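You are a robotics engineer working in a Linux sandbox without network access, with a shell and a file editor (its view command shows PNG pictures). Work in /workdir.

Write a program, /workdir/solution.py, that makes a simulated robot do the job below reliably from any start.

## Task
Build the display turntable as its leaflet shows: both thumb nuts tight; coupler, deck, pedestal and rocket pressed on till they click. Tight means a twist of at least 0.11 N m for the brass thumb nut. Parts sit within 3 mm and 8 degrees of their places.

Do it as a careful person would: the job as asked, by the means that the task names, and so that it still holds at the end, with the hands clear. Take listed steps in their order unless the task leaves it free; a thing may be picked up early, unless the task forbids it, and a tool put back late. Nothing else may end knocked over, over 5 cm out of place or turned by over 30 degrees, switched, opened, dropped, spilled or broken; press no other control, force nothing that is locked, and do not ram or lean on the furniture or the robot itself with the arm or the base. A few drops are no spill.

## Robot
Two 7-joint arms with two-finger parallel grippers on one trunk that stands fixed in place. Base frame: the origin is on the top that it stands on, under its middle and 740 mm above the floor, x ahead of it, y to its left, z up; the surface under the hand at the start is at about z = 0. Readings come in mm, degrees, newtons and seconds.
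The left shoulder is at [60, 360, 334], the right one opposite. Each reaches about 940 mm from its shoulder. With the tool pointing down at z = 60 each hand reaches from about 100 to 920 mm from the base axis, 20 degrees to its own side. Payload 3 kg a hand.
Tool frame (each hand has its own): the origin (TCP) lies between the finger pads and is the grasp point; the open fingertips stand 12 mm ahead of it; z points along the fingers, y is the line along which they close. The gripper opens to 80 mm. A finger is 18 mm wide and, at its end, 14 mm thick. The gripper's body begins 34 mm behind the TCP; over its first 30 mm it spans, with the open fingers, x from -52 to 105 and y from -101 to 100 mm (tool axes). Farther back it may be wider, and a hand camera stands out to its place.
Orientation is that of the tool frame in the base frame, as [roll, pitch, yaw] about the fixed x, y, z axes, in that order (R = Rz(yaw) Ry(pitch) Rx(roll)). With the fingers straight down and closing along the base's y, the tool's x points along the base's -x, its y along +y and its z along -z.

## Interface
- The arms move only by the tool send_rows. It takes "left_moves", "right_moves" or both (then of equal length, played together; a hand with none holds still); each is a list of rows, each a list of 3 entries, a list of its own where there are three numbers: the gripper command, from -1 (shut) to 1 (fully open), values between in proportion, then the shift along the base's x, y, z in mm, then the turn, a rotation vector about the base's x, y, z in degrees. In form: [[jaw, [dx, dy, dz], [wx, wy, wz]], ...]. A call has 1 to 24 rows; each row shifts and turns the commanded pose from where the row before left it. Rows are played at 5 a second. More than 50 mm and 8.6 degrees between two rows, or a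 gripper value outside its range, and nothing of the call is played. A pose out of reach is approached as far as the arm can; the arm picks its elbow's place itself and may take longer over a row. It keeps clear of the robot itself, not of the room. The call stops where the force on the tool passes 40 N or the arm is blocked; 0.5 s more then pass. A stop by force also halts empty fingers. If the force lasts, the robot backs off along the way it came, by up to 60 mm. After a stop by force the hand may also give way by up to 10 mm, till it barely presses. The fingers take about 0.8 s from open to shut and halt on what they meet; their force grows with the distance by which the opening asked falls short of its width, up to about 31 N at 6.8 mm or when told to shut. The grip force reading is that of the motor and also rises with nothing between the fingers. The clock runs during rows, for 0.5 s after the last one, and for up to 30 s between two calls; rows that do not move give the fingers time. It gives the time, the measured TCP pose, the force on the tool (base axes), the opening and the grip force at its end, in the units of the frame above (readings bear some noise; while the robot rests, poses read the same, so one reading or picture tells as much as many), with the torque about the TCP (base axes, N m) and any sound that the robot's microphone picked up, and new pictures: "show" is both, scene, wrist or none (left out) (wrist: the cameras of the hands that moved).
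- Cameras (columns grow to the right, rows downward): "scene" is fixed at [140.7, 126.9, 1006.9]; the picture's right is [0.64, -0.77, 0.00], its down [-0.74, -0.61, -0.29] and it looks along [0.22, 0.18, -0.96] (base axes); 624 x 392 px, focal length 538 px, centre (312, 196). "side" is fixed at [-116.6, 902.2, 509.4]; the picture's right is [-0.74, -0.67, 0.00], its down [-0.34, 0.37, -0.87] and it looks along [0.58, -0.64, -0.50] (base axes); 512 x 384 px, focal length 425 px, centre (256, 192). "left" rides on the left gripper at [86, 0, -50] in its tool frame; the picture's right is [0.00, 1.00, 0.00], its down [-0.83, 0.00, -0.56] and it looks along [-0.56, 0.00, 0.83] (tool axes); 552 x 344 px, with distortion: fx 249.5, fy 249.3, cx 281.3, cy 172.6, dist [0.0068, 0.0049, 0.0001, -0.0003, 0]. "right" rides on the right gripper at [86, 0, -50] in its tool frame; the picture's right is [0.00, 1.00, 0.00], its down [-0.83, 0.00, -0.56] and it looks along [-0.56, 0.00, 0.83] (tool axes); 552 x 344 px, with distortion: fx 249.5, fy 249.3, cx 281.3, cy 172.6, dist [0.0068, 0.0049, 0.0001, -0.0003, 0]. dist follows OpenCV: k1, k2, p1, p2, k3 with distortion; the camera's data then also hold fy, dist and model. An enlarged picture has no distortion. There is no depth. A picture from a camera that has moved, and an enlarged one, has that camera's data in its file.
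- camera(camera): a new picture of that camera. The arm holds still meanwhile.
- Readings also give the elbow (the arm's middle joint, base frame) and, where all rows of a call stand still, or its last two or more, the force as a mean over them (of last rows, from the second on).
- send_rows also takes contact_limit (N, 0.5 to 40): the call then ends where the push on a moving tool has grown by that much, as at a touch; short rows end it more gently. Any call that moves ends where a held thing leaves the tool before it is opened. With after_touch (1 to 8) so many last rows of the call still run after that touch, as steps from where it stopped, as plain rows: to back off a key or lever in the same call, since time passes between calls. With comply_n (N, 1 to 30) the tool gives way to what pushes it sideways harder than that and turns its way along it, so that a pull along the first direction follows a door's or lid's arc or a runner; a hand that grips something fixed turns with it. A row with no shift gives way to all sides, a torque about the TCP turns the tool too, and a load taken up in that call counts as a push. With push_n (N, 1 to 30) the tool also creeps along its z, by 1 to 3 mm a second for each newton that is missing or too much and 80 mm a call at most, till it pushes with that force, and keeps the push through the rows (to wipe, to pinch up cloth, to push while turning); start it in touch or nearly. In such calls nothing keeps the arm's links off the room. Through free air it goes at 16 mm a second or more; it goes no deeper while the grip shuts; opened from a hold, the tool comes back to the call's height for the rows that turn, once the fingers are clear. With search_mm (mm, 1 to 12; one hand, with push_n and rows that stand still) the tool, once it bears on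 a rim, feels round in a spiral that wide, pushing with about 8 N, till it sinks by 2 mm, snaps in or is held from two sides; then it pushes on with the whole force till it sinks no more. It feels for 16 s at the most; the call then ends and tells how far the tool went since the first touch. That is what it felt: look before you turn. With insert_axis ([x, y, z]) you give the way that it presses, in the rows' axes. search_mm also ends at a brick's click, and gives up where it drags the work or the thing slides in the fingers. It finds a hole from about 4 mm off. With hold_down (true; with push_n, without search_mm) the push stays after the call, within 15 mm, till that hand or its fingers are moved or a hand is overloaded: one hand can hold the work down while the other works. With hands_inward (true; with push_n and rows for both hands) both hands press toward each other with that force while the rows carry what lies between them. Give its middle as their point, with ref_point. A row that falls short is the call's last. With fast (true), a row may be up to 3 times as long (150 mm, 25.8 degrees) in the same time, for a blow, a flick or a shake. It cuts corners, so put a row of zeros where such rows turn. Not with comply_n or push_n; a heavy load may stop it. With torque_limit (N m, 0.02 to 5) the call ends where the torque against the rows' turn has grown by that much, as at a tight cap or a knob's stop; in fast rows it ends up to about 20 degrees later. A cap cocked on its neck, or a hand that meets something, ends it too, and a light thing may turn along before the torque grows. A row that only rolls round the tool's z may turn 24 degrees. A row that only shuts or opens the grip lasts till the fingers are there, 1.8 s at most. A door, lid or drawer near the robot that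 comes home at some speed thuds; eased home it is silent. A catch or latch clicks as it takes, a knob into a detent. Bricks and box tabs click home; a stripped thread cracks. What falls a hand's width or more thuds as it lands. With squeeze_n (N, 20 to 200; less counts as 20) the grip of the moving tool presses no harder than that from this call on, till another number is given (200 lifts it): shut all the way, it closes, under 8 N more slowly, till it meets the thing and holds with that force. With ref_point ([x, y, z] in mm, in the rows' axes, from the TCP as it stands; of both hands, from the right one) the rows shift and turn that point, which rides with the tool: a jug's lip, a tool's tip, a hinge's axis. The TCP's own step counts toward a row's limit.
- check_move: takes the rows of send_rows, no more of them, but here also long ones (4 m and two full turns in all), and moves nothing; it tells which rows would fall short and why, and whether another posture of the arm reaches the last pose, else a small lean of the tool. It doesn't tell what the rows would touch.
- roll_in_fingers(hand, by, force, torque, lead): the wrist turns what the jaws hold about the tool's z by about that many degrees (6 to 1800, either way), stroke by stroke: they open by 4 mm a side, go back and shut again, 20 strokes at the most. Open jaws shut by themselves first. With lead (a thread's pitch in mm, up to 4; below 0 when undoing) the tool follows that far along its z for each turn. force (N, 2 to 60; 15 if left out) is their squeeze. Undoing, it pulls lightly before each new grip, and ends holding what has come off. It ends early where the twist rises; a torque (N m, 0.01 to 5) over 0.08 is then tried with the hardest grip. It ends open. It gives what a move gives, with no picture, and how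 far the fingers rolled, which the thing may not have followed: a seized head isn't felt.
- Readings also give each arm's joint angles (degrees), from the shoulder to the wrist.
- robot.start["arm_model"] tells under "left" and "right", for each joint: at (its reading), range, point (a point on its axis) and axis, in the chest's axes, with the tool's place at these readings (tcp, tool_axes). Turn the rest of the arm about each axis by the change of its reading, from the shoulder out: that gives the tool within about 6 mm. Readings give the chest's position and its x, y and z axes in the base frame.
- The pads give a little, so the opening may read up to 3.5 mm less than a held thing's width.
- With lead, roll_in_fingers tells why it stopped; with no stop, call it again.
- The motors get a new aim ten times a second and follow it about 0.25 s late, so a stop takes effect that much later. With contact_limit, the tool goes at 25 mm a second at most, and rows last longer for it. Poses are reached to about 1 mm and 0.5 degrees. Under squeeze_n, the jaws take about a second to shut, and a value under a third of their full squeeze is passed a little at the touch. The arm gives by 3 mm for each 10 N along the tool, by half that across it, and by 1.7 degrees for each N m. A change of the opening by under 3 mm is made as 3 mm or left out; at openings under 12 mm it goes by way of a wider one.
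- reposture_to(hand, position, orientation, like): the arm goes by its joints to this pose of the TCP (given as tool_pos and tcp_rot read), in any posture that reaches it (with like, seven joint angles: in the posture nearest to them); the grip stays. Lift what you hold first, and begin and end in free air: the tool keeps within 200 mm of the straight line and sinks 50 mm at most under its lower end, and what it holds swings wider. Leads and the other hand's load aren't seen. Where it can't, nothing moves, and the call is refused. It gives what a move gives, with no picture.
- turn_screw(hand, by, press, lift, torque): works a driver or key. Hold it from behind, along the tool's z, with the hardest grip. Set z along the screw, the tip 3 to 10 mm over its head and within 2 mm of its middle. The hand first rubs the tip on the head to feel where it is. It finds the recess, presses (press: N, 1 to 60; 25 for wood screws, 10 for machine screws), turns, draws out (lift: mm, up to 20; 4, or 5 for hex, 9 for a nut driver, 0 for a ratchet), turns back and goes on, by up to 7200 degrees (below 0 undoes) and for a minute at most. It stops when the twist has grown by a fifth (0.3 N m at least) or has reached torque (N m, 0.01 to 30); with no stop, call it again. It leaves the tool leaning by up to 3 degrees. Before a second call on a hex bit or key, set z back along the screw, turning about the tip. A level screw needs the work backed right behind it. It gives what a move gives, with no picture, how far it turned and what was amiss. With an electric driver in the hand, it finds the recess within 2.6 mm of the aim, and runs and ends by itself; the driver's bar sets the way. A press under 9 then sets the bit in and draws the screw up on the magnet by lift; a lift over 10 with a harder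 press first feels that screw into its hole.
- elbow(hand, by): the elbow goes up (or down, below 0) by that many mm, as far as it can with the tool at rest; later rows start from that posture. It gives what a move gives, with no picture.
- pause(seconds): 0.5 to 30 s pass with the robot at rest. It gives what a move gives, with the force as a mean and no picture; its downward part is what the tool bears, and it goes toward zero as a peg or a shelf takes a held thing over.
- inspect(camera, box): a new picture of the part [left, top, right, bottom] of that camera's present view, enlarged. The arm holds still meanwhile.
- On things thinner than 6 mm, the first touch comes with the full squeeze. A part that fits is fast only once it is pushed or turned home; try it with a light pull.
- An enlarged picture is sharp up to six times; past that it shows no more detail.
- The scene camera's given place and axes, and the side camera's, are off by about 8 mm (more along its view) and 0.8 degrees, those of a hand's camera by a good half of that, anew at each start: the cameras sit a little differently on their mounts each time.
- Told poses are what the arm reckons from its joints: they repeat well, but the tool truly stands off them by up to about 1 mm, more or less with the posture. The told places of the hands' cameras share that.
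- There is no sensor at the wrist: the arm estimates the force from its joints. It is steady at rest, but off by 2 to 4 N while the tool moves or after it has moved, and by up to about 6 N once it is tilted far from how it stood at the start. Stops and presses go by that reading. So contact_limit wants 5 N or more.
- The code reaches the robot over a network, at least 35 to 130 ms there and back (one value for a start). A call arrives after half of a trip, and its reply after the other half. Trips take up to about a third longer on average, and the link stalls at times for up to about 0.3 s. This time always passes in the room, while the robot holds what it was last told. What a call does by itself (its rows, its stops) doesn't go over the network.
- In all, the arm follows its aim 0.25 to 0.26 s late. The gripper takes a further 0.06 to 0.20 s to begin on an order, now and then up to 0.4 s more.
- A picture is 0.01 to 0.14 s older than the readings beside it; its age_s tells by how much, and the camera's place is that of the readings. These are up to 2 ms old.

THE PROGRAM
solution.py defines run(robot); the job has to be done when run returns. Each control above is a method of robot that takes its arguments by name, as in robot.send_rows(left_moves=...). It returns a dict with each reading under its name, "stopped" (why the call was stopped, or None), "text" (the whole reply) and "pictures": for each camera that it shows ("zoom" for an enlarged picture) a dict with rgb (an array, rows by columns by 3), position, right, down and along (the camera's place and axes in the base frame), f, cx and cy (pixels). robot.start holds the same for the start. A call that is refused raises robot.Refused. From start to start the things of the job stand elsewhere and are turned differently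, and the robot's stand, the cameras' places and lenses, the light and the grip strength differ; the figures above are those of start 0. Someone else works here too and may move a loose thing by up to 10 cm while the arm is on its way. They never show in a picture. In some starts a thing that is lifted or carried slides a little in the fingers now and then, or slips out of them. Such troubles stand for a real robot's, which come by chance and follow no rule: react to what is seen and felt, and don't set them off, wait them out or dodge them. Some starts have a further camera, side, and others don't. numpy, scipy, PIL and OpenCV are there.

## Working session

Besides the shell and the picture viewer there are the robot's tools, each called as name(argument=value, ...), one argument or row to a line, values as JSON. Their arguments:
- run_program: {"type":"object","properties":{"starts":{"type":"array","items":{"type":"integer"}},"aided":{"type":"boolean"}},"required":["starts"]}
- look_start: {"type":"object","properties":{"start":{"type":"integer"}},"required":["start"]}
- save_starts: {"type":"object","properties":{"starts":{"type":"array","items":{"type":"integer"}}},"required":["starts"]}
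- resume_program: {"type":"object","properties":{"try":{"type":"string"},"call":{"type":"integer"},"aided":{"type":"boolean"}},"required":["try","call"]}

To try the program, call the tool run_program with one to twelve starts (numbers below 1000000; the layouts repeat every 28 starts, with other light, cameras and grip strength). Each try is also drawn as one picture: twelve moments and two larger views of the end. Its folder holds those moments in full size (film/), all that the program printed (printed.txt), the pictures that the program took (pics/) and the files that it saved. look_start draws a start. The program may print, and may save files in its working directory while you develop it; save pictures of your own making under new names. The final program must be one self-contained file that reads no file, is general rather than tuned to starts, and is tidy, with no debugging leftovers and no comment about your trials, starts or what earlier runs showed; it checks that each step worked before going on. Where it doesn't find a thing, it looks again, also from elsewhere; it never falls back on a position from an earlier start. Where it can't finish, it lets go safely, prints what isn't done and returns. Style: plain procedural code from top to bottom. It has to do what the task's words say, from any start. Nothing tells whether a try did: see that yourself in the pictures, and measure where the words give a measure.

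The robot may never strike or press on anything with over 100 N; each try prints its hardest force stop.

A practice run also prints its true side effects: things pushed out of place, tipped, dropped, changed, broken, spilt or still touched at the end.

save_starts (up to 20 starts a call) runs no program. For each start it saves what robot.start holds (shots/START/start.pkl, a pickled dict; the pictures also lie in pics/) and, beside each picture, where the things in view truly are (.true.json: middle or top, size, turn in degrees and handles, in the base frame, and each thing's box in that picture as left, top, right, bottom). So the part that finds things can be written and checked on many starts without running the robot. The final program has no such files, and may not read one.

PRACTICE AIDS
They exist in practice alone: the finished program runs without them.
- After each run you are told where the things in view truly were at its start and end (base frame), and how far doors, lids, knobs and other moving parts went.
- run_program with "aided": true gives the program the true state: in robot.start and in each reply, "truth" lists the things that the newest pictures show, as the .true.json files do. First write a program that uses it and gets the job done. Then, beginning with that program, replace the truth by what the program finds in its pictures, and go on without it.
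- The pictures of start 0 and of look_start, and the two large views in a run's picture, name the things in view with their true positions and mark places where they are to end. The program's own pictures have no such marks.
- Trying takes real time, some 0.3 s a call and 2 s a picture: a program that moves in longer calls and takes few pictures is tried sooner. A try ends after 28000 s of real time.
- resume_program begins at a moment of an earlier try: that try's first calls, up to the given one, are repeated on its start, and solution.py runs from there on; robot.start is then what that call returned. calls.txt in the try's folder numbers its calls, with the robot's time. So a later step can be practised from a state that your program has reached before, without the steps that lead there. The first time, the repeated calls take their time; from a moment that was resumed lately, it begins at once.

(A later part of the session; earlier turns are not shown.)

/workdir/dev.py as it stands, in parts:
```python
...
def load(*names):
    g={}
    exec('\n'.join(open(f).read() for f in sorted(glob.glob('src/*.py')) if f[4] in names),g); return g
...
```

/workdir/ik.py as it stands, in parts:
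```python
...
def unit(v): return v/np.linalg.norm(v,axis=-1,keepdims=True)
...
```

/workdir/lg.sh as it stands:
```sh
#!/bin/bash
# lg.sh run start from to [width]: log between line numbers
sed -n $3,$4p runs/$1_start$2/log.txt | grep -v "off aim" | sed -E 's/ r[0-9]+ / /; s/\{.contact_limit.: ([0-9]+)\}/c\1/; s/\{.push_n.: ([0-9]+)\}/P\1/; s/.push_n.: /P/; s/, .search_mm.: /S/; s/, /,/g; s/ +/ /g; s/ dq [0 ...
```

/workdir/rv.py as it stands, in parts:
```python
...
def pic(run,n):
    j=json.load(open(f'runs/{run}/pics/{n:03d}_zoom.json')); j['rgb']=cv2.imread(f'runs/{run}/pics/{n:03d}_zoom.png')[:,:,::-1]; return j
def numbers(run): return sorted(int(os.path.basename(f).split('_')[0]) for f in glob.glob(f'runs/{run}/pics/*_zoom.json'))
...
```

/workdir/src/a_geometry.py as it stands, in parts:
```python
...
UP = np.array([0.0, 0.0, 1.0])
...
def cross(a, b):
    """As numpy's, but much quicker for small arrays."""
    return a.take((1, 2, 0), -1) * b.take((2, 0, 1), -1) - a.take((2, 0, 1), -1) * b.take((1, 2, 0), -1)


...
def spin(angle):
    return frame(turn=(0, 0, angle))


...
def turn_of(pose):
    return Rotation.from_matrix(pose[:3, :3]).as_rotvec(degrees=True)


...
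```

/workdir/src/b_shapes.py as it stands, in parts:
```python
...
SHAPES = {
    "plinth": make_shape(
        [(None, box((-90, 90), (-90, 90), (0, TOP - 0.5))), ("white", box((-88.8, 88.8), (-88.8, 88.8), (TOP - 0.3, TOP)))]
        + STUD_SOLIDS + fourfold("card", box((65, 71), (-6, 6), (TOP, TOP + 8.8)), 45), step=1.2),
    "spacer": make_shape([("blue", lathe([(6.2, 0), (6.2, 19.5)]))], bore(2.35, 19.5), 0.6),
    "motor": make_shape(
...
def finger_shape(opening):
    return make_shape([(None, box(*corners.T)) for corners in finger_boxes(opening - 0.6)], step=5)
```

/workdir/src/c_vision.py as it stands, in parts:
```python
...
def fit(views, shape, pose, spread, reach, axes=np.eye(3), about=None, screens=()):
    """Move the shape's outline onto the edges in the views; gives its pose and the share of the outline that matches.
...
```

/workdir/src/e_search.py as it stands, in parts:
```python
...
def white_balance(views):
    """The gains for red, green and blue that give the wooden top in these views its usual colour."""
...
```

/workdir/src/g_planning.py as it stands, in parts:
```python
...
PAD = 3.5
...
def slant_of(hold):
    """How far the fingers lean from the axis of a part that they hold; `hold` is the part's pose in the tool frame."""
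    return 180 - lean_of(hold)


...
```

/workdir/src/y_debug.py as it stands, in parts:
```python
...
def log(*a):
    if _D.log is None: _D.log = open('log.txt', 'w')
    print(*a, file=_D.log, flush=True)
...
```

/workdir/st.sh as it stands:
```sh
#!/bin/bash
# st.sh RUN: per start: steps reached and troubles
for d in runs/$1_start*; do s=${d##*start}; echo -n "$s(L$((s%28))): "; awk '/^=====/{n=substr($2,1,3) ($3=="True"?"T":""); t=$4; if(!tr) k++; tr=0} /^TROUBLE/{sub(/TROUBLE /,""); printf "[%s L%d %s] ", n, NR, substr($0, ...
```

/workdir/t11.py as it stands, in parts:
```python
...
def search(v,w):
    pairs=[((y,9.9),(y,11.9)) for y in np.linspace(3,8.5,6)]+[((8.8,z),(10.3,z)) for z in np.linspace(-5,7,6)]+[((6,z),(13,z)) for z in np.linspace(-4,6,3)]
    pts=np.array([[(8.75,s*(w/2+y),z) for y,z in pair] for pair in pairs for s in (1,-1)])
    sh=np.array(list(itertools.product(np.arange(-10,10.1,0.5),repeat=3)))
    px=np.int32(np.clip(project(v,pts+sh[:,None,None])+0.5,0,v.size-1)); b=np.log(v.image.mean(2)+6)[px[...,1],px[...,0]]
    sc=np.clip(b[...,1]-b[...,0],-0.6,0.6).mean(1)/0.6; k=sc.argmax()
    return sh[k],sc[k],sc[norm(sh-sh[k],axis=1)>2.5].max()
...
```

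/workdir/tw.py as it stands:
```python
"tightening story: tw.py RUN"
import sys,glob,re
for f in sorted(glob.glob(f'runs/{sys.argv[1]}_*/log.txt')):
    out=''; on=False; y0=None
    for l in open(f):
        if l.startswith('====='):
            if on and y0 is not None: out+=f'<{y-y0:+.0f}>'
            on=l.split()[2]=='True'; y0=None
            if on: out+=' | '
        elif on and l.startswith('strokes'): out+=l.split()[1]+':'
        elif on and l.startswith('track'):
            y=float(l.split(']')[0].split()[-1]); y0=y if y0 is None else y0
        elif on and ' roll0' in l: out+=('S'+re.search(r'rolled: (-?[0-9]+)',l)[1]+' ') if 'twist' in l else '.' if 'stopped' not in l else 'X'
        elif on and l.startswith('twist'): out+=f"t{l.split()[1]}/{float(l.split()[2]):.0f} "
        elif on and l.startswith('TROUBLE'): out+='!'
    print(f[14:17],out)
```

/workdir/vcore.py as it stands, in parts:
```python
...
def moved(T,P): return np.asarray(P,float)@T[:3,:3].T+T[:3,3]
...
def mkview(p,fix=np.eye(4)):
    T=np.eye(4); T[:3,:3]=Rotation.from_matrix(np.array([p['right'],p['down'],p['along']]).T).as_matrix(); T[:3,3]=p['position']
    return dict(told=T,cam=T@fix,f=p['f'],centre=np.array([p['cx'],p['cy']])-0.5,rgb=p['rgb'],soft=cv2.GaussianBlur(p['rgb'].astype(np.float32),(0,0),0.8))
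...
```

```bash
cd /workdir; cat src/g_planning.py
```

```text
# ---------------------------------------------------------------- choosing grasps and places

PAD = 3.5
# How the open fingers stand round a grip: their gap, how far they stay short of it, how far aside and how far askew.
# All but the first are for tight places; as they shut, the fingers shove the part to the middle and turn it square.
STANCES = [SimpleNamespace(gap=gap, short=short, aside=aside, skew=skew) for gap, short, aside, skew in (
    (9, 0, 0, 0), (5, 0, 0, 0), (6, 4, 0, 0), (6, 7, 0, 0), (6, 0, 12, 0), (6, 0, -12, 0), (6, 0, 23, 0), (6, 0, -23, 0),
    (6, 0, 0, 35), (6, 0, 0, -35), (5, 7, 0, 12), (5, 7, 0, -12), (5, 9.5, 0, 22), (5, 9.5, 0, -22))]
RISE = (0, 10, 20, 32, 45, 58, HOVER)
SET_DOWN_PITCHES = np.arange(-45, 62)
SET_DOWN_POSES = np.array([pointing_down((0, 0, 0), 0, pitch) for pitch in SET_DOWN_PITCHES])
SHOVES = (37, 20)  # so far the plinth may be pushed to make room
NEAREST_WALL = 680  # the arm keeps within this till it has seen the leaflet, which leans against the wall


def joints_now(cell):
    return np.array(cell.now["left_joint angles"], float)


def surroundings(cell, without=None):
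    """Everything that stands on the top, as points. For the arm's checks they are thinned out, and tall things get a wide berth."""
    points = np.vstack([-999 * UP] + [moved(thing.pose, thing.shape.skin) for thing in cell.things if thing is not without])
    coarse = np.vstack([points] + [points[points[:, 2] > 120] + shift for shift in box((-25,), (-30, 30), (20,))])
    wall = min((thing.pose[0, 3] + 100 for thing in cell.things if thing.name == "leaflet"), default=NEAREST_WALL)
    return SimpleNamespace(points=points, tree=cKDTree(np.unique((coarse / 14).round(), axis=0) * 14), wall=wall, known={},
                           joints=joints_now(cell), opening=cell.now["left_opening"], refused=np.array(cell.refused))


def failures_at(cell, pose):
    return sum(distance < 12 and angle < 12 for distance, angle in (apart(pose, other) for other in cell.failed))


def approach(cell, around, pose, opening):
    """How to bring the hand down on this pose with the fingers so far open, or None."""
    key = (pose * [20, 20, 20, 2] + 0.001).round().astype(int).tobytes(), opening
    if key not in around.known:
        room, failures = hand_room(around.points, pose, opening, RISE), failures_at(cell, pose)
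        way = around.known[key] = way_down(pose, changed(around, opening=opening)) if room > 1.5 and failures < 2 else None
        if way:
            way.cost += max(0, 12 - room) + 4 * max(0, 4 - room) + 120 * failures
    return around.known[key]


def slant_of(hold):
    """How far the fingers lean from the axis of a part that they hold; `hold` is the part's pose in the tool frame."""
    return 180 - lean_of(hold)


def closing_ways(place, pose, stance):
    """The directions along which the fingers could close on this grip, in lists that differ only in yaw."""
    if place.closing:
        return [[pose[:3, :3] @ place.closing]]
    if abs(pose[2, 2]) > 0.99:
        return [] if stance.skew else [[(pose @ spin(turn))[:3, 1] for turn in range(0, 360, 15 if stance is STANCES[0] else 9)]]
    level, axis = unit(cross(UP, pose[:3, 2])), pose[:3, 2]
    return [[moved(frame(turn=turn * axis), level)] for turn in range(0, 360, 20 if stance is STANCES[0] else 180)]


def grasp_groups(thing, stance):
    """The ways to take the thing, the most natural first: (cost, grip, hold, tool poses that differ only in yaw)."""
    axis, squared, groups = thing.pose[:3, 2], spin(stance.skew) @ thing.pose, []
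    lifts, upward = (0, 2, 4, 5.5, 7) if abs(axis[2]) < 0.99 else (0,), unit(UP - axis[2] * axis)
    for number, place in enumerate(KINDS[thing.name].grips):
        widest = place.width + 0.5 * abs(stance.skew)
        place = changed(place, stance=stance, widest=widest, opening=widest + stance.gap + 2 * abs(stance.aside), release=widest + 7)
        for ways in closing_ways(place, squared, stance) if place.opening <= WIDE_OPEN else ():
            roll = np.degrees(np.arcsin(np.clip(ways[0][2], -1, 1))) * (abs(ways[0][2]) > 0.05)
            for (rank, height), lift, pitch in product(enumerate(place.heights), lifts, range(-45, 61, 5)) if abs(roll) < 32 else ():
                if abs(pitch) >= 30 or not stance.short:
                    cost = abs(pitch) + 2 * abs(roll) + 4 * rank + 2 * lift + (0 if place.mounts else 5) + number
                    groups.append((cost, place, moved(thing.pose, (*place.at, height)) + lift * upward, roll, pitch, ways))
    own, aside = moved(thing.pose, thing.shape.skin), frame((0, stance.aside, 0))
    for cost, place, middle, roll, pitch, ways in sorted(groups, key=lambda group: group[0]):
        in_hand = frame(turn=(roll, 0, 0)) @ frame((stance.short * np.sign(pitch), 0, 0), (0, 180 + pitch, 0)) @ frame((0, 0, -PAD))
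        poses = [frame(middle, (0, 0, np.degrees(np.arctan2(-x, y)))) @ in_hand for x, y, _ in ways]
        hold = hold_at(poses[0] @ aside, place, thing)
        # The pads' grooves would twist a round part that leans only a little from them.
        grooved = not place.closing and 3 < min(slant_of(hold), 180 - slant_of(hold)) < 28
        if not grooved and lowest_of_hand(poses[0]) > 1.8:
            poses = [pose @ aside for pose in poses if hand_room(own, pose, place.widest + 2.5) > 0.6
                     and (len(lifts) == 1 or hand_room(own, pose @ aside, place.opening, (4, 8, 14, 20, 32)) > 0.3)]
            if poses:
                yield cost, place, hold, poses


def hold_at(pose, place, thing):
    """The thing's pose in the tool frame once the fingers have shut on it from this tool pose."""
    squared = frame(pose[:3, 3], place.stance.skew * UP) @ frame(-pose[:3, 3]) @ thing.pose
    return frame((0, place.stance.aside, 0)) @ inv(pose) @ squared


def plan_mount(cell, around, name, seat, hold, opening):
    """How to bring a part that is held so onto its seat, turned in whichever way suits the arm."""
    seats = [seat @ spin(turn) for turn in np.arange(0, 360, 360 / (KINDS[name].symmetry or 24))]
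    ways = [(approach(cell, around, cell.plinth.pose @ seat @ inv(hold), opening), seat) for seat in seats]
    return cheapest(changed(way, seat=seat) for way, seat in ways if way)


def plan_direct(cell, thing, seat, stance=STANCES[0]):
    """The best grasp from which the thing can go straight onto its seat."""
    around, best = surroundings(cell, thing), None
    for cost, place, hold, poses in grasp_groups(thing, stance):
        if best and 2 * cost + 25 > best.cost:
            break
        for pose in poses if place.mounts and slant_of(hold) <= KINDS[thing.name].most_slant else ():
            way = approach(cell, around, pose, place.opening)
            onward = way and plan_mount(cell, around, thing.name, seat, hold_at(pose, place, thing), place.release)
            if onward:
                best = cheapest([best, changed(way, cost=2 * cost + way.cost + onward.cost, grip=place, slant=slant_of(hold), direct=True)])
    return best


def stage_of(lean):
    """0 for a part that stands, 1 for one on its side, 2 for one on its head."""
    return np.digitize(lean, (20, 110))


def set_down_pose(thing, hold, opening):
    """The tool pose over the origin from which the held thing, let go, comes to rest nearest to upright."""
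    falls, shape, poses = FALLS[thing.name], thing.shape, SET_DOWN_POSES @ hold
    ends = falls.ends[falls.starts.query(poses[:, 2, :3], 20)[1]]
    rest = np.degrees(np.arccos(ends[..., 2].min(1).clip(-1, 1)))  # at worst, if it is held a few degrees otherwise
    topple, stage = np.degrees(np.arccos((ends[:, 0] * poses[:, 2, :3]).sum(1).clip(-1, 1))), stage_of(rest)
    cost = 2 * topple + 2 * abs(rest - 90 * stage) + 0.05 * abs(SET_DOWN_PITCHES)
    cost += 180 * stage + 70 * (stage >= max(1, stage_of(lean_of(thing.pose)))) if thing.name != "rocket" else 200 * (stage != 1)
    height = -(poses[:, 2, :3] @ shape.corners.T).min(1) - poses[:, 2, 3]
    cost[height + (SET_DOWN_POSES[:, 2, :3] @ HAND_CORNERS.T).min(1) < 1.5] = np.inf
    best = cost.argmin()
    corners, middle = moved(poses[best], shape.corners), moved(poses[best], shape.middle)
    if topple[best] > 25:
        opening = np.clip(2 * abs(corners[:, 1]).max() + 7, opening, WIDE_OPEN)
    return cheapest([SimpleNamespace(
        pose=frame((-middle[0], -middle[1], height[best])) @ SET_DOWN_POSES[best], cost=cost[best], stage=stage[best], opening=opening,
        radius=norm((corners - middle)[:, :2], axis=1).max() + topple[best] / 4)])


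def free_spots(cell, around, near, radius):
    """Places on the bare top, well within the arm's reach, with room for a thing of this radius."""
    taken = ~cell.ground
    rows, columns = np.int32(np.round((around.points[:, :2] - GROUND[0, 0, :2]) / CELL)).T
    taken[np.clip(rows, 0, taken.shape[0] - 1), np.clip(columns, 0, taken.shape[1] - 1)] = True
    room = cv2.distanceTransform(np.uint8(~taken), cv2.DIST_L2, 5) * CELL - radius
    reach = norm(GROUND[..., :2] - SHOULDER[:2], axis=2)
    cost = 0.06 * norm(GROUND - near, axis=2) - np.minimum(room, 50) + 0.5 * np.maximum(0, 320 - reach)
    cost[(room < 5) | (reach < 220) | (reach > 660) | (GROUND[..., 0] < 130)] = np.inf
    for _ in range(8):
        if cost.min() < np.inf:
            spot = GROUND.reshape(-1, 3)[cost.argmin()]
            cost[norm(GROUND - spot, axis=2) < 45] = np.inf
            yield spot


def plan_set_down(cell, thing, hold, opening, seat):
    """Where and how to put the held thing down so that it can be taken again: for its seat, or at least to stand it up.

    If there is no such place, it goes back to where it was.
    """
    around, stand, options = surroundings(cell, thing), set_down_pose(thing, hold, opening), []
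    after = changed(cell, things=[other for other in cell.things if other is not thing])
    for spot in free_spots(cell, around, middle_of(thing), stand.radius) if stand else ():
        ways = filter(None, (approach(cell, around, frame(spot, (0, 0, yaw)) @ stand.pose, stand.opening) for yaw in range(0, 360, 24)))
        for way in sorted(ways, key=lambda way: way.cost)[:15 if thing.name == "rocket" else 3]:
            result = thing_at(thing.name, toppled(thing.name, way.pose @ hold))
            options.append(changed(way, result=result, radius=stand.radius, opening=stand.opening, onward=plan_direct(after, result, seat)))
            if options[-1].onward or stand.stage and thing.name != "rocket" and plan_shift(after, result, STANCES[0], only_forward=True):
                return options[-1]
    if options:
        return options[0]
    way = approach(cell, around, thing.pose @ inv(hold), opening) if lowest_of_hand(thing.pose @ inv(hold)) > 0 else None
    return way and changed(way, result=thing_at(thing.name, thing.pose), radius=0, opening=opening, onward=None)


def plan_shift(cell, thing, stance, only_forward=False):
    """The best grasp for putting the thing down anew; with `only_forward`, it must then be nearer to upright."""
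    around, best = surroundings(cell, thing), None
    for cost, place, hold, poses in grasp_groups(thing, stance):
        if best and cost + 10 > best.cost:
            break
        stand = set_down_pose(thing, hold, place.release)
        if stand and not (only_forward and stand.stage >= stage_of(lean_of(thing.pose)) or best and cost + stand.cost > best.cost):
            gaps = np.arange(0, place.opening, 20) if stance.aside or stance.skew else ()
            poses = [pose for pose in poses if all(hand_room(around.points, pose, gap) > 0.3 for gap in gaps)]
            for way in filter(None, (approach(cell, around, pose, place.opening) for pose in poses)):
                best = cheapest([best, changed(way, cost=cost + stand.cost + way.cost, grip=place, direct=False)])
    return best


def plan_grasp(cell, thing, seat):
    """The grasp to take next: one for the seat if there is a good one, else one for putting the thing down anew."""
    direct = plan_direct(cell, thing, seat)
    if direct and direct.slant <= KINDS[thing.name].easy_slant and direct.cost < 150:
        return direct
    best = None
    for rank, stance in enumerate(STANCES):
        if not best or best.cost > 130 + 10 * rank:
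            shift = plan_shift(cell, thing, stance)
            best = cheapest([best, shift and changed(shift, cost=shift.cost + 10 * rank)])
    if best and direct:
        down = plan_set_down(cell, thing, hold_at(best.pose, best.grip, thing), best.grip.release, seat)
        onward = down and down.onward
        straighter = onward and direct.slant > max(onward.slant + 8, KINDS[thing.name].easy_slant)
        return best if straighter or onward and best.cost + onward.cost < direct.cost else direct
    return best or direct


def seat_in_reach(cell, step):
    """Whether the hand could work at this step's seat, as the plinth now stands."""
    if step.turns:
        return plan_strokes(cell, cell.plinth.pose @ step.seat)
    around = surroundings(cell)
    return any(plan_mount(cell, around, step.name, step.seat, hold, place.release)
               for _, place, hold, _ in grasp_groups(thing_at(step.name, np.eye(4)), STANCES[0])
               if place.mounts and slant_of(hold) <= KINDS[step.name].most_slant)


def plan_shove(cell, helps):
    """How to push the plinth a little aside, with the fingers at one of its sides, to where `helps` finds a way to go on."""
    plinth, around = cell.plinth, surroundings(cell)
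    others = [other for other in cell.things if other is not plinth]
    points = surroundings(changed(cell, things=[other for other in others if other.name != "deck"])).points
    sides = sorted((plinth.pose @ spin(turn) for turn in range(0, 360, 90)), key=lambda side: (side[:3, 3] - SHOULDER) @ side[:3, 0])
    farthest = max(46, apart(plinth.pose, cell.first_place)[0])
    for length, side in product(SHOVES, sides):
        shift = frame(-length * side[:3, 0])
        aside = changed(plinth, pose=shift @ plinth.pose)
        after = changed(cell, plinth=aside, things=[aside, *others])
        if abs(moved(inv(aside.pose), points)[:, :2]).max(1).min() > 95 and apart(aside.pose, cell.first_place)[0] < farthest:
            poses = [side @ pointing_down((110, 0, 24), yaw, pitch) for yaw, pitch in ((0, 0), (0, 15), (0, 30), (180, 0), (180, -15))]
            way = cheapest(approach(cell, around, pose, 40) for pose in poses if approach(after, surroundings(after), shift @ pose, 40))
            if way and helps(after):
                return changed(way, shift=-(length + 11) * side[:3, 0], opening=40)
    return None


def plan_nudge(cell, thing):
    """How to push the thing away from its neighbours, with the shut fingers."""
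    around, own, middle = surroundings(cell, thing), moved(thing.pose, thing.shape.skin), middle_of(thing)
    tree, room, options = cKDTree(around.points), cv2.distanceTransform(np.uint8(cell.ground), cv2.DIST_L2, 5) * CELL, []
    for yaw, length in product(range(0, 360, 15), (25, 45)):
        ahead = spin(yaw)[:3, 0]
        gaps = [tree.query(own + share * length * ahead)[0].min() for share in (0, 0.25, 0.5, 0.75, 1)]
        end = np.clip(np.int32((middle + length * ahead - GROUND[0, 0])[:2] / CELL), 0, np.array(room.shape) - 1)
        for turn in range(0, 360, 90) if min(gaps) > min(gaps[0] - 1.5, 3) and room[tuple(end)] > thing.shape.radius else ():
            pose = pointing_down((*middle[:2], own[:, 2].min() + 15), yaw + turn)
            while hand_room(own, pose, 0, RISE) < 4:
                pose = frame(-ahead) @ pose
            shift = (length + 4) * ahead
            if all(hand_room(around.points, frame(share * shift) @ pose, 0) > 1.5 for share in (0.25, 0.5, 0.75, 1)):
                way = approach(cell, around, pose, 0)
                options.append(way and changed(way, cost=way.cost + 0.2 * length - 4 * min(gaps[-1], 30), shift=shift, opening=0))
    return cheapest(options)


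def plan_strokes(cell, nut):
    """The widest sweep of the wrist over the nut at this pose, and the way down to where each stroke starts."""
    around = changed(surroundings(cell), opening=NUT_OPENING)
    at = nut[:3, 3] + (KINDS["nut"].grips[0].heights[0] + PAD) * UP
    yaws = np.arange(0, 360, 12)
    rooms = np.array([hand_room(around.points, pointing_down(at, yaw), 27) for yaw in yaws])
    best = None
    for sweep, (k, yaw) in product((120, 96, 72, 48, 24), enumerate(yaws)):
        room, pose = rooms[np.arange(k - sweep // 12, k + 1)].min(), pointing_down(at, yaw)
        cost = 6000 / sweep + 120 * failures_at(cell, pose)
        if room > 1.5 and not (best and cost + 10 > best.cost):
            way = way_down(pose, around, range(24, sweep + 1, 24), least=22)
            best = cheapest([best, way and changed(way, cost=cost + way.cost + 8 * max(0, 5 - room), sweep=sweep)])
    return best
```

```bash
cd /workdir; cat > t51.py <<'E'
"replay hold fits with own-axis spin"
from rv import *
import re
def hold_views(run, names):
    js={n:json.load(open(f'runs/{run}/pics/{n:03d}_zoom.json')) for n in numbers(run)}
    lines=open(f'runs/{run}/log.txt').read().split('\n')
    holds=[]; w=80
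    for l in lines:
        m=re.search(r' w([0-9.]+) g',l)
        if m: w=float(m.group(1))
        if l.startswith('hold '): holds.append((l.split()[1],w,float(l.split()[-1])))
    files=sorted(glob.glob(f'runs/{run}/dbg_*_hold.pkl'))
    assert len(files)==len(holds)
    gains=white_balance([mkview(pic(run,numbers(run)[0]))])
    last=0
    for f,(name,w,share) in zip(files,holds):
        if name not in names: continue
        d=pickle.load(open(f,'rb')); v=d['view']
        n=min((n for n in js if n>last),key=lambda n:0.2*norm(js[n]['position']-v['camera'][:3,3])+abs(js[n]['f']-v['f'])+norm(np.array([js[n]['cx'],js[n]['cy']])-0.5-v['centre']))
        last=n
        view=mkview(pic(run,n)); view.image=view.image*gains; view.camera=v['camera']; view.tool=v['tool']; view.screens=[(finger_shape(w),v['tool'])]
        yield name,d['call'],view,d['poses'][0],share
if __name__=='__main__':
  for run in sys.argv[1:]:
    for name,call,view,pose,share in hold_views(run,('rocket','coupler')):
        hold=inv(view.tool)@pose; pads=moved(inv(hold),PAD*UP)
        along,across=pose[:3,2],view.tool[:3,1]; axes=np.c_[unit(cross(across,along)),across,along]
        res=[]
        for s in (0,5,-5,10,-10):
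            p,sh=fit([view],SHAPES[name],pose@spin(s),np.array([2,.3,2,.7,4,3]),2.5,axes,pads)
            res.append(f"{turn_of(inv(pose)@p)[2]:.1f}:{sh:.2f}")
        print(run[-3:],call,name,f'slant {slant_of(hold):.0f}',share,' '.join(res),flush=True)
E
export OMP_NUM_THREADS=1 OPENBLAS_NUM_THREADS=1; time python t51.py 047_start344 047_start346 047_start348 047_start349 047_start351 047_start352 047_start353 047_start345 047_start354
```

```text
344 827 coupler slant 0 0.78 -0.0:0.79 0.0:0.79 -0.0:0.79 10.1:0.27 -8.7:0.26
344 832 coupler slant 0 0.75 0.0:0.75 0.0:0.75 -0.0:0.75 10.7:0.29 -7.4:0.27
344 947 rocket slant 61 0.75 -0.0:0.75 3.3:0.65 -4.7:0.66 7.1:0.58 -7.0:0.58
344 979 rocket slant 62 0.77 0.0:0.76 3.2:0.64 -4.9:0.65 7.7:0.58 -5.4:0.63
344 1006 rocket slant 62 0.77 -0.0:0.77 3.2:0.65 -5.1:0.66 6.7:0.60 -5.7:0.62
344 1029 rocket slant 62 0.88 0.0:0.88 5.1:0.74 -5.4:0.71 8.4:0.70 -7.8:0.69
344 1070 rocket slant 56 0.7 -0.1:0.69 0.7:0.71 -4.7:0.82 12.0:0.61 -9.4:0.67
344 1075 rocket slant 56 0.67 0.0:0.67 0.9:0.68 -4.7:0.80 12.0:0.57 -9.2:0.66
346 1037 coupler slant 55 0.75 0.0:0.75 0.0:0.75 0.0:0.75 12.2:0.21 -11.9:0.32
346 1071 coupler slant 0 0.79 -0.0:0.79 0.0:0.79 -0.0:0.78 11.0:0.24 -8.6:0.31
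346 1076 coupler slant 0 0.8 0.0:0.80 0.0:0.81 -0.0:0.80 11.5:0.29 -8.1:0.33
346 1189 rocket slant 46 0.86 0.0:0.88 5.4:0.77 -5.0:0.75 9.0:0.74 -8.8:0.71
346 1220 rocket slant 56 0.63 0.2:0.64 0.4:0.61 -4.9:0.76 11.2:0.52 -9.6:0.64
346 1225 rocket slant 56 0.64 0.1:0.65 0.6:0.66 -5.0:0.79 9.8:0.54 -5.0:0.80
348 653 coupler slant 1 0.74 -0.1:0.72 0.9:0.78 -0.1:0.72 8.5:0.30 -11.1:0.28
348 658 coupler slant 0 0.81 0.1:0.81 0.1:0.81 0.0:0.82 11.3:0.27 -10.0:0.28
348 665 coupler slant 0 0.82 0.1:0.82 0.1:0.81 0.0:0.83 10.5:0.26 -12.4:0.31
348 855 rocket slant 61 0.79 0.0:0.79 5.0:0.66 -4.8:0.67 5.2:0.66 -6.1:0.66
348 883 rocket slant 65 0.75 0.0:0.75 5.1:0.60 -4.9:0.62 5.2:0.59 -5.6:0.61
348 911 rocket slant 68 0.8 -0.0:0.80 5.3:0.62 -4.8:0.63 5.4:0.62 -6.1:0.60
348 914 rocket slant 68 0.8 0.0:0.80 5.2:0.63 -4.9:0.62 5.4:0.63 -5.9:0.60
348 954 rocket slant 55 0.72 0.2:0.72 2.9:0.71 -4.6:0.84 8.6:0.59 -9.3:0.71
348 959 rocket slant 55 0.71 0.2:0.72 3.4:0.67 -4.7:0.82 10.1:0.60 -9.4:0.69
349 685 coupler slant 50 0.81 0.0:0.79 0.0:0.79 -0.4:0.67 11.8:0.22 -12.0:0.25
349 719 coupler slant 0 0.81 0.1:0.81 0.2:0.82 0.1:0.81 10.5:0.27 -11.0:0.32
349 724 coupler slant 0 0.8 0.0:0.79 0.0:0.80 -0.0:0.78 11.1:0.28 -11.5:0.26
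349 829 rocket slant 102 0.87 -0.8:0.92 4.7:0.90 -5.3:0.89 8.9:0.87 -10.3:0.90
349 860 rocket slant 56 0.62 -0.3:0.62 0.4:0.62 -4.8:0.76 12.9:0.50 -4.8:0.77
349 865 rocket slant 57 0.56 -0.1:0.58 0.5:0.59 -4.8:0.77 8.8:0.50 -9.4:0.60
351 872 coupler slant 65 0.64 -0.1:0.70 -0.1:0.68 -0.0:0.68 9.8:0.15 -11.9:0.18
351 903 coupler slant 0 0.77 -0.0:0.77 0.0:0.77 -0.0:0.77 9.5:0.23 -8.1:0.33
351 908 coupler slant 0 0.74 0.0:0.76 0.1:0.74 -0.0:0.75 11.8:0.27 -9.1:0.32
351 915 coupler slant 0 0.76 0.1:0.75 0.2:0.75 0.1:0.75 11.8:0.29 -9.6:0.30
351 1053 rocket slant 102 0.76 0.0:0.76 0.0:0.76 0.0:0.76 7.9:0.54 -8.7:0.56
351 1084 rocket slant 55 0.61 0.0:0.62 3.5:0.60 -4.5:0.77 11.7:0.56 -8.9:0.62
351 1089 rocket slant 55 0.65 0.1:0.65 3.1:0.64 -4.6:0.81 11.8:0.58 -9.4:0.64
352 895 coupler slant 52 0.73 0.1:0.72 0.5:0.78 0.1:0.72 12.9:0.20 -12.3:0.31
352 927 coupler slant 0 0.81 -0.0:0.81 0.0:0.81 -0.0:0.82 10.5:0.28 -9.1:0.29
352 932 coupler slant 0 0.8 -0.0:0.80 0.0:0.80 -0.1:0.80 9.0:0.28 -7.4:0.31
352 939 coupler slant 0 0.8 -0.0:0.80 -0.0:0.80 -0.1:0.79 10.5:0.28 -7.9:0.30
352 1079 rocket slant 101 0.76 -0.0:0.76 0.0:0.76 -0.0:0.75 8.0:0.50 -6.3:0.57
352 1110 rocket slant 59 0.65 0.0:0.64 1.5:0.63 -5.0:0.78 10.0:0.57 -9.9:0.68
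352 1115 rocket slant 59 0.67 -0.3:0.67 2.7:0.57 -4.8:0.76 10.0:0.55 -9.9:0.65
353 1282 coupler slant 10 0.4 0.2:0.41 3.6:0.39 -2.7:0.44 7.9:0.18 -9.5:0.37
353 1287 coupler slant 9 0.42 0.2:0.42 2.7:0.42 -3.8:0.49 9.7:0.25 -7.9:0.27
345 948 coupler slant 0 0.73 0.2:0.81 0.9:0.73 0.1:0.81 8.4:0.34 -10.7:0.33
345 953 coupler slant 0 0.78 0.0:0.79 0.1:0.79 0.0:0.79 10.9:0.32 -10.6:0.29
345 1093 rocket slant 60 0.69 -0.1:0.70 1.3:0.69 -1.7:0.68 5.0:0.63 -10.3:0.61
345 1121 rocket slant 61 0.59 0.1:0.70 0.6:0.69 -1.5:0.70 6.4:0.56 -10.3:0.58
345 1245 rocket slant 44 0.71 0.1:0.71 0.4:0.71 -0.2:0.71 3.4:0.67 -6.6:0.57
345 1250 rocket slant 44 0.68 0.0:0.67 0.5:0.68 -0.4:0.68 6.7:0.61 -8.7:0.52
354 789 coupler slant 49 0.8 -0.0:0.80 0.5:0.83 -0.0:0.79 12.3:0.33 -11.8:0.28
354 820 coupler slant 0 0.82 0.0:0.82 0.0:0.82 -0.0:0.82 12.4:0.32 -10.1:0.31
354 825 coupler slant 0 0.78 -0.0:0.77 -0.0:0.77 -0.0:0.77 11.9:0.31 -11.4:0.28
354 832 coupler slant 0 0.78 0.0:0.78 0.0:0.78 -0.0:0.77 12.2:0.29 -9.7:0.26
354 960 rocket slant 56 0.81 -0.0:0.81 4.8:0.69 -4.9:0.71 8.1:0.63 -6.5:0.66
354 965 rocket slant 56 0.79 0.0:0.78 4.2:0.65 -4.6:0.68 7.7:0.53 -6.1:0.68
real	0m12.982s
user	0m10.167s
sys	0m0.356s
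```

```bash
cd /workdir; ./st.sh 047; n=$(grep -n "TROUBLE the hand was stopped" runs/047_start346/log.txt | cut -d: -f1); ./lg.sh 047 346 $((n-34)) $((n+12)) 230; python tw.py 047
```

```text
344(L8): [roc L1210 the rocket can't be brought to its seat as it is held] -> step 17 roc t1670.6 r2685
345(L9): [nut L245 the nut has slipped out of the fingers] [roc L1359 the rocket has slipped out of the fingers] [roc L1400 the rocket has slipped out of the fingers] -> step 17 roc t1980.8 r3150
346(L10): [spa L68 the spacer has slipped out of the fingers] [mot L272 the motor has slipped out of the fingers] [mot L322 the motor has slipped out of the fingers] [nutT L614 the hand was stopped while it spun the nut] -> step 17 roc t2026.0 r3125
347(L11): [mot L193 the motor has slipped out of the fingers] -> step 17 roc t1656.2 r2715
348(L12): [ped L946 the pedestal has slipped out of the fingers] [roc L1087 the rocket can't be brought to its seat as it is held] -> step 17 roc t1452.5 r2231
349(L13): -> step 17 roc t1332.8 r2037
350(L14): -> step 17 roc t1428.7 r2271
351(L15): -> step 17 roc t1790.0 r3073
352(L16): [nut L288 the nut has slipped out of the fingers] [nut L336 the fingers have not closed on the nut as they should] [nut L363 the fingers have not closed on the nut as they should] -> step 17 roc t1833.8 r2858
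353(L17): [spa L59 the spacer has slipped out of the fingers] [spa L103 something is in the way of the fingers at the spacer] [spa L128 something is in the way of the fingers at the spacer] [pos L990 the post has slipped out of the fingers] [pos L1226 the post has slipped out of the fingers] [cou L1463 the coupler is not home on its seat] [cou L1519 the fingers have not closed on the coupler as they should] [cou L1547 the fingers have not closed on the coupler as they should] [cou L1575 the fingers have not closed on the coupler as they should] [cou L1603 the fingers have not closed on the coupler as they should] [cou L1631 the fingers have not closed on the coupler as they should] [cou L1659 the fingers have not closed on the coupler as they should] [cou L1687 the fingers have not closed on the coupler as they should] -> step 14 cou t2892.6 r4578
Not done: coupler, deck, pedestal, rocket.
354(L18): -> step 17 roc t1462.6 r2375
355(L19): -> step 17 roc t1366.6 r2267
 #502 t822.9 send1 [309.7,155.3,69.7] [D,0.8,60.0] F[-0.1,-1.2,-0.3] w24.7 
 #503 t824.2 send3 [309.8,155.3,85.9] [D,0.9,60.1] F[0.2,-0.9,-1.6] w24.7 
 #504 t825.4 send3 [308.9,155.1,137.4] [D,0.8,60.0] F[0.4,-0.7,-0.4] w24.7 
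 #505 t826.7 send1 [308.9,155.2,137.0] [D,0.8,60.0] F[0.8,-0.8,-0.6] w79.9 
track [339.52 169.43 -0.8 0. 0. -90.21] 0.88 T? 
seen nut [-0.02 0.2 0.15 -0. 0. -0. ] [0.78,0.78,0.28] T?
===== nut True 828.1
 #509 t829.7 send2 [309.2,154.0,175.4] [D,0.1,60.0] F[0.5,-1.4,-1.2] w79.9 
strokes 120 [370.97 155.32 63.1 171.19 55.62 -0. ] [7. -15. 29. 160. 13. 33. -120.]
 #510 t831.4 send1 [309.3,154.2,175.0] [D,-0.2,60.0] F[1.0,-1.4,-0.7] w24.5 
 #511 t833.2 repo0 [370.9,155.2,175.2] [D,0.2,35.8] F[0.0,-0.2,0.6] w24.5 
 #512 t834.3 send2 [370.9,155.0,133.0] [D,0.2,36.0] F[0.5,-0.7,0.7] w24.5 
 #513 t835.7 send1 [370.7,155.1,133.1] [D,0.2,36.0] F[0.5,-0.7,0.5] w79.9 
track [339.67 169.76 -0.53 0. 0. -90.18] 0.91 T? 
sharpen [-0. 0.18 -0. ] 0.6
 #517 t838.8 send1 [370.7,155.1,133.0] [D,0.2,36.0] F[0.5,-0.7,0.5] w23.5 
 #518 t840.6 send6c12 [370.8,155.6,102.9] [D,0.2,36.0] F[0.5,-0.3,0.3] w23.5 
 #519 t843.0 send9c9 [370.9,155.8,63.5] [D,0.2,35.9] F[0.8,0.2,0.3] w23.5 
 #520 t846.5 send12 [371.4,155.9,63.7] [D,0.2,36.3] F[0.4,-0.6,-0.3] w24.0 
 #521 t849.9 send12 [371.1,156.1,63.6] [D,0.3,36.4] F[0.6,0.2,-0.3] w24.0 
 #522 t853.4 send12 [371.4,156.3,64.1] [D,0.2,36.6] F[0.3,-1.0,-0.8] w24.0 
 #523 t856.8 send12 [370.5,156.3,63.6] [D,0.1,36.3] F[0.2,-0.6,-0.1] w24.0 
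 #524 t860.2 send12 [371.3,156.4,63.2] [D,0.2,36.6] F[1.1,0.7,-0.2] w24.0 
 #525 t863.7 send12 [370.9,156.5,63.9] [D,-0.1,36.5] F[0.7,-0.5,-0.3] w24.0 
 #526 t867.3 send12 [370.8,156.0,63.7] [D,0.1,36.3] F[0.1,-0.6,-1.0] w24.0 
 #527 t870.8 send12 [371.4,156.4,64.0] [D,0.1,36.5] F[0.3,0.0,0.1] w24.0 
 #528 t874.3 send12 [371.3,156.4,63.5] [D,0.2,36.4] F[0.2,-1.3,0.0] w24.0 
 #529 t875.5 send12 [370.9,156.9,63.5] [D,0.2,35.9] F[-0.3,0.4,1.1] w16.8  stopped in row 2 the force on the tool passed its limit at 40 N (the readings are from after the stop)
TROUBLE the hand was stopped while it spun the nut
===== nut True 875.5
 #530 t877.0 send1 [370.8,156.9,63.4] [D,0.2,35.9] F[0.5,-0.8,0.6] w23.8 
 #531 t878.3 send3 [371.1,157.2,79.0] [D,0.2,35.9] F[-0.5,-0.6,-0.8] w23.8 
 #532 t879.5 send3 [370.5,157.0,133.2] [D,0.2,35.9] F[0.6,-0.5,-1.3] w23.8 
 #533 t880.7 send3 [370.5,156.3,175.5] [D,0.2,35.9] F[0.1,0.6,-0.7] w23.8 
strokes 120 [371.12 155.84 63.37 -55.62 171.19 0. ] [30. -13. 4. 161. 2. 33. 68.]
 #534 t886.5 repo0 [371.3,156.5,175.3] [D,0.0,-143.9] F[0.0,0.5,-0.3] w23.8 
 #535 t887.5 send2 [370.9,155.8,132.8] [D,0.0,-143.9] F[0.6,0.6,0.4] w23.8 
344  | 96:.....S1 t24/0 ..S1 t24/0 <-1> | 96:.....S1 t24/-0 S1 t24/-0 <-1> | 120:.....S1 t24/0 S1 t24/0 <-4> | 96:S7 t24/0 S1 t24/-0 <+0>
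345  | 96:.......S2 t24/0 S2 t24/0 <-2> | 96:.....S1 t24/0 S2 t24/0 <-0> | 96:S1 t24/-0 S1 t24/-0 <+0> | 96:S1 t24/0 S2 t24/0 <-0>
346  | 120:!<+0> | 120:...........S2 t24/-0 S1 t24/-0 <-1> | 96:.....S2 t24/0 .S0 t24/1 <-1> | 96:.....S2 t24/-0 .S2 t24/-0 <-0> | 96:S1 t24/-0 .S0 t24/-0 <-0>
347  | 96:.....S2 t24/0 ...S0 t24/1 <+357> | 96:......S1 t24/0 S1 t24/0 <-1> | 96:S1 t24/-0 S2 t24/0 <-0> | 96:S1 t24/0 S2 t24/0 <-0>
348  | 96:.....S1 t24/0 S1 t24/-0 <-0> | 96:.....<-9> | 96:.<-17> | 96:S7 t24/-0 ...S1 t24/-0 <-1>
349  | 120:...S2 t24/-0 S0 t24/0 <-1> | 96:....S1 t24/0 S1 t24/0 <-0> | 96:S2 t24/0 S1 t24/-0 <-0> | 96:S1 <-4>
350  | 96:.....S1 t24/0 S1 t24/-0 <-4> | 96:......S7 t24/0 S1 t24/-0 <-4> | 96:S1 t24/-0 S2 t24/-0 <-0> | 96:S1 t24/0 S1 t24/-0 <-0>
351  | 96:....S1 t24/0 S2 t24/0 <-1> | 96:......S2 t24/-0 ......S0 t24/-0 <-0> | 96:S2 t24/0 .S1 t24/-0 <+0> | 96:.S1 t24/-0 S1 t24/-0 <+0>
352  | 120:.....S2 t24/0 S1 t24/-0 <-1> | 96:......S1 t24/-0 .S2 t24/-0 <-0> | 96:S1 t24/0 S10 t24/0 <-0> | 96:S1 t24/-0 S2 t24/1 <-1>
353  | 96:......S1 t24/0 .S0 t24/0 <-2> | 96:.....S1 t24/0 .....S2 t24/0 <-0> | 96:.S1 t24/-0 ........S0 t24/0 <-0> | 96:...S0 t24/-0 ......S0 t24/-0 <-0>
354  | 120:...S2 t24/-0 S1 t24/0 <-1> | 96:......S7 t24/-0 ....S1 t24/-0 <-1> | 96:S1 t24/0 S2 t24/0 <-0> | 96:.......S2 t24/-0 S2 t24/-0 <-5>
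355  | 120:.....S2 t24/0 S1 t24/0 <-1> | 96:.....S1 t24/0 S1 t24/-0 <-1> | 96:S1 t24/0 S2 t24/0 <-0> | 96:S1 t24/0 S1 t24/0 <-0>
```

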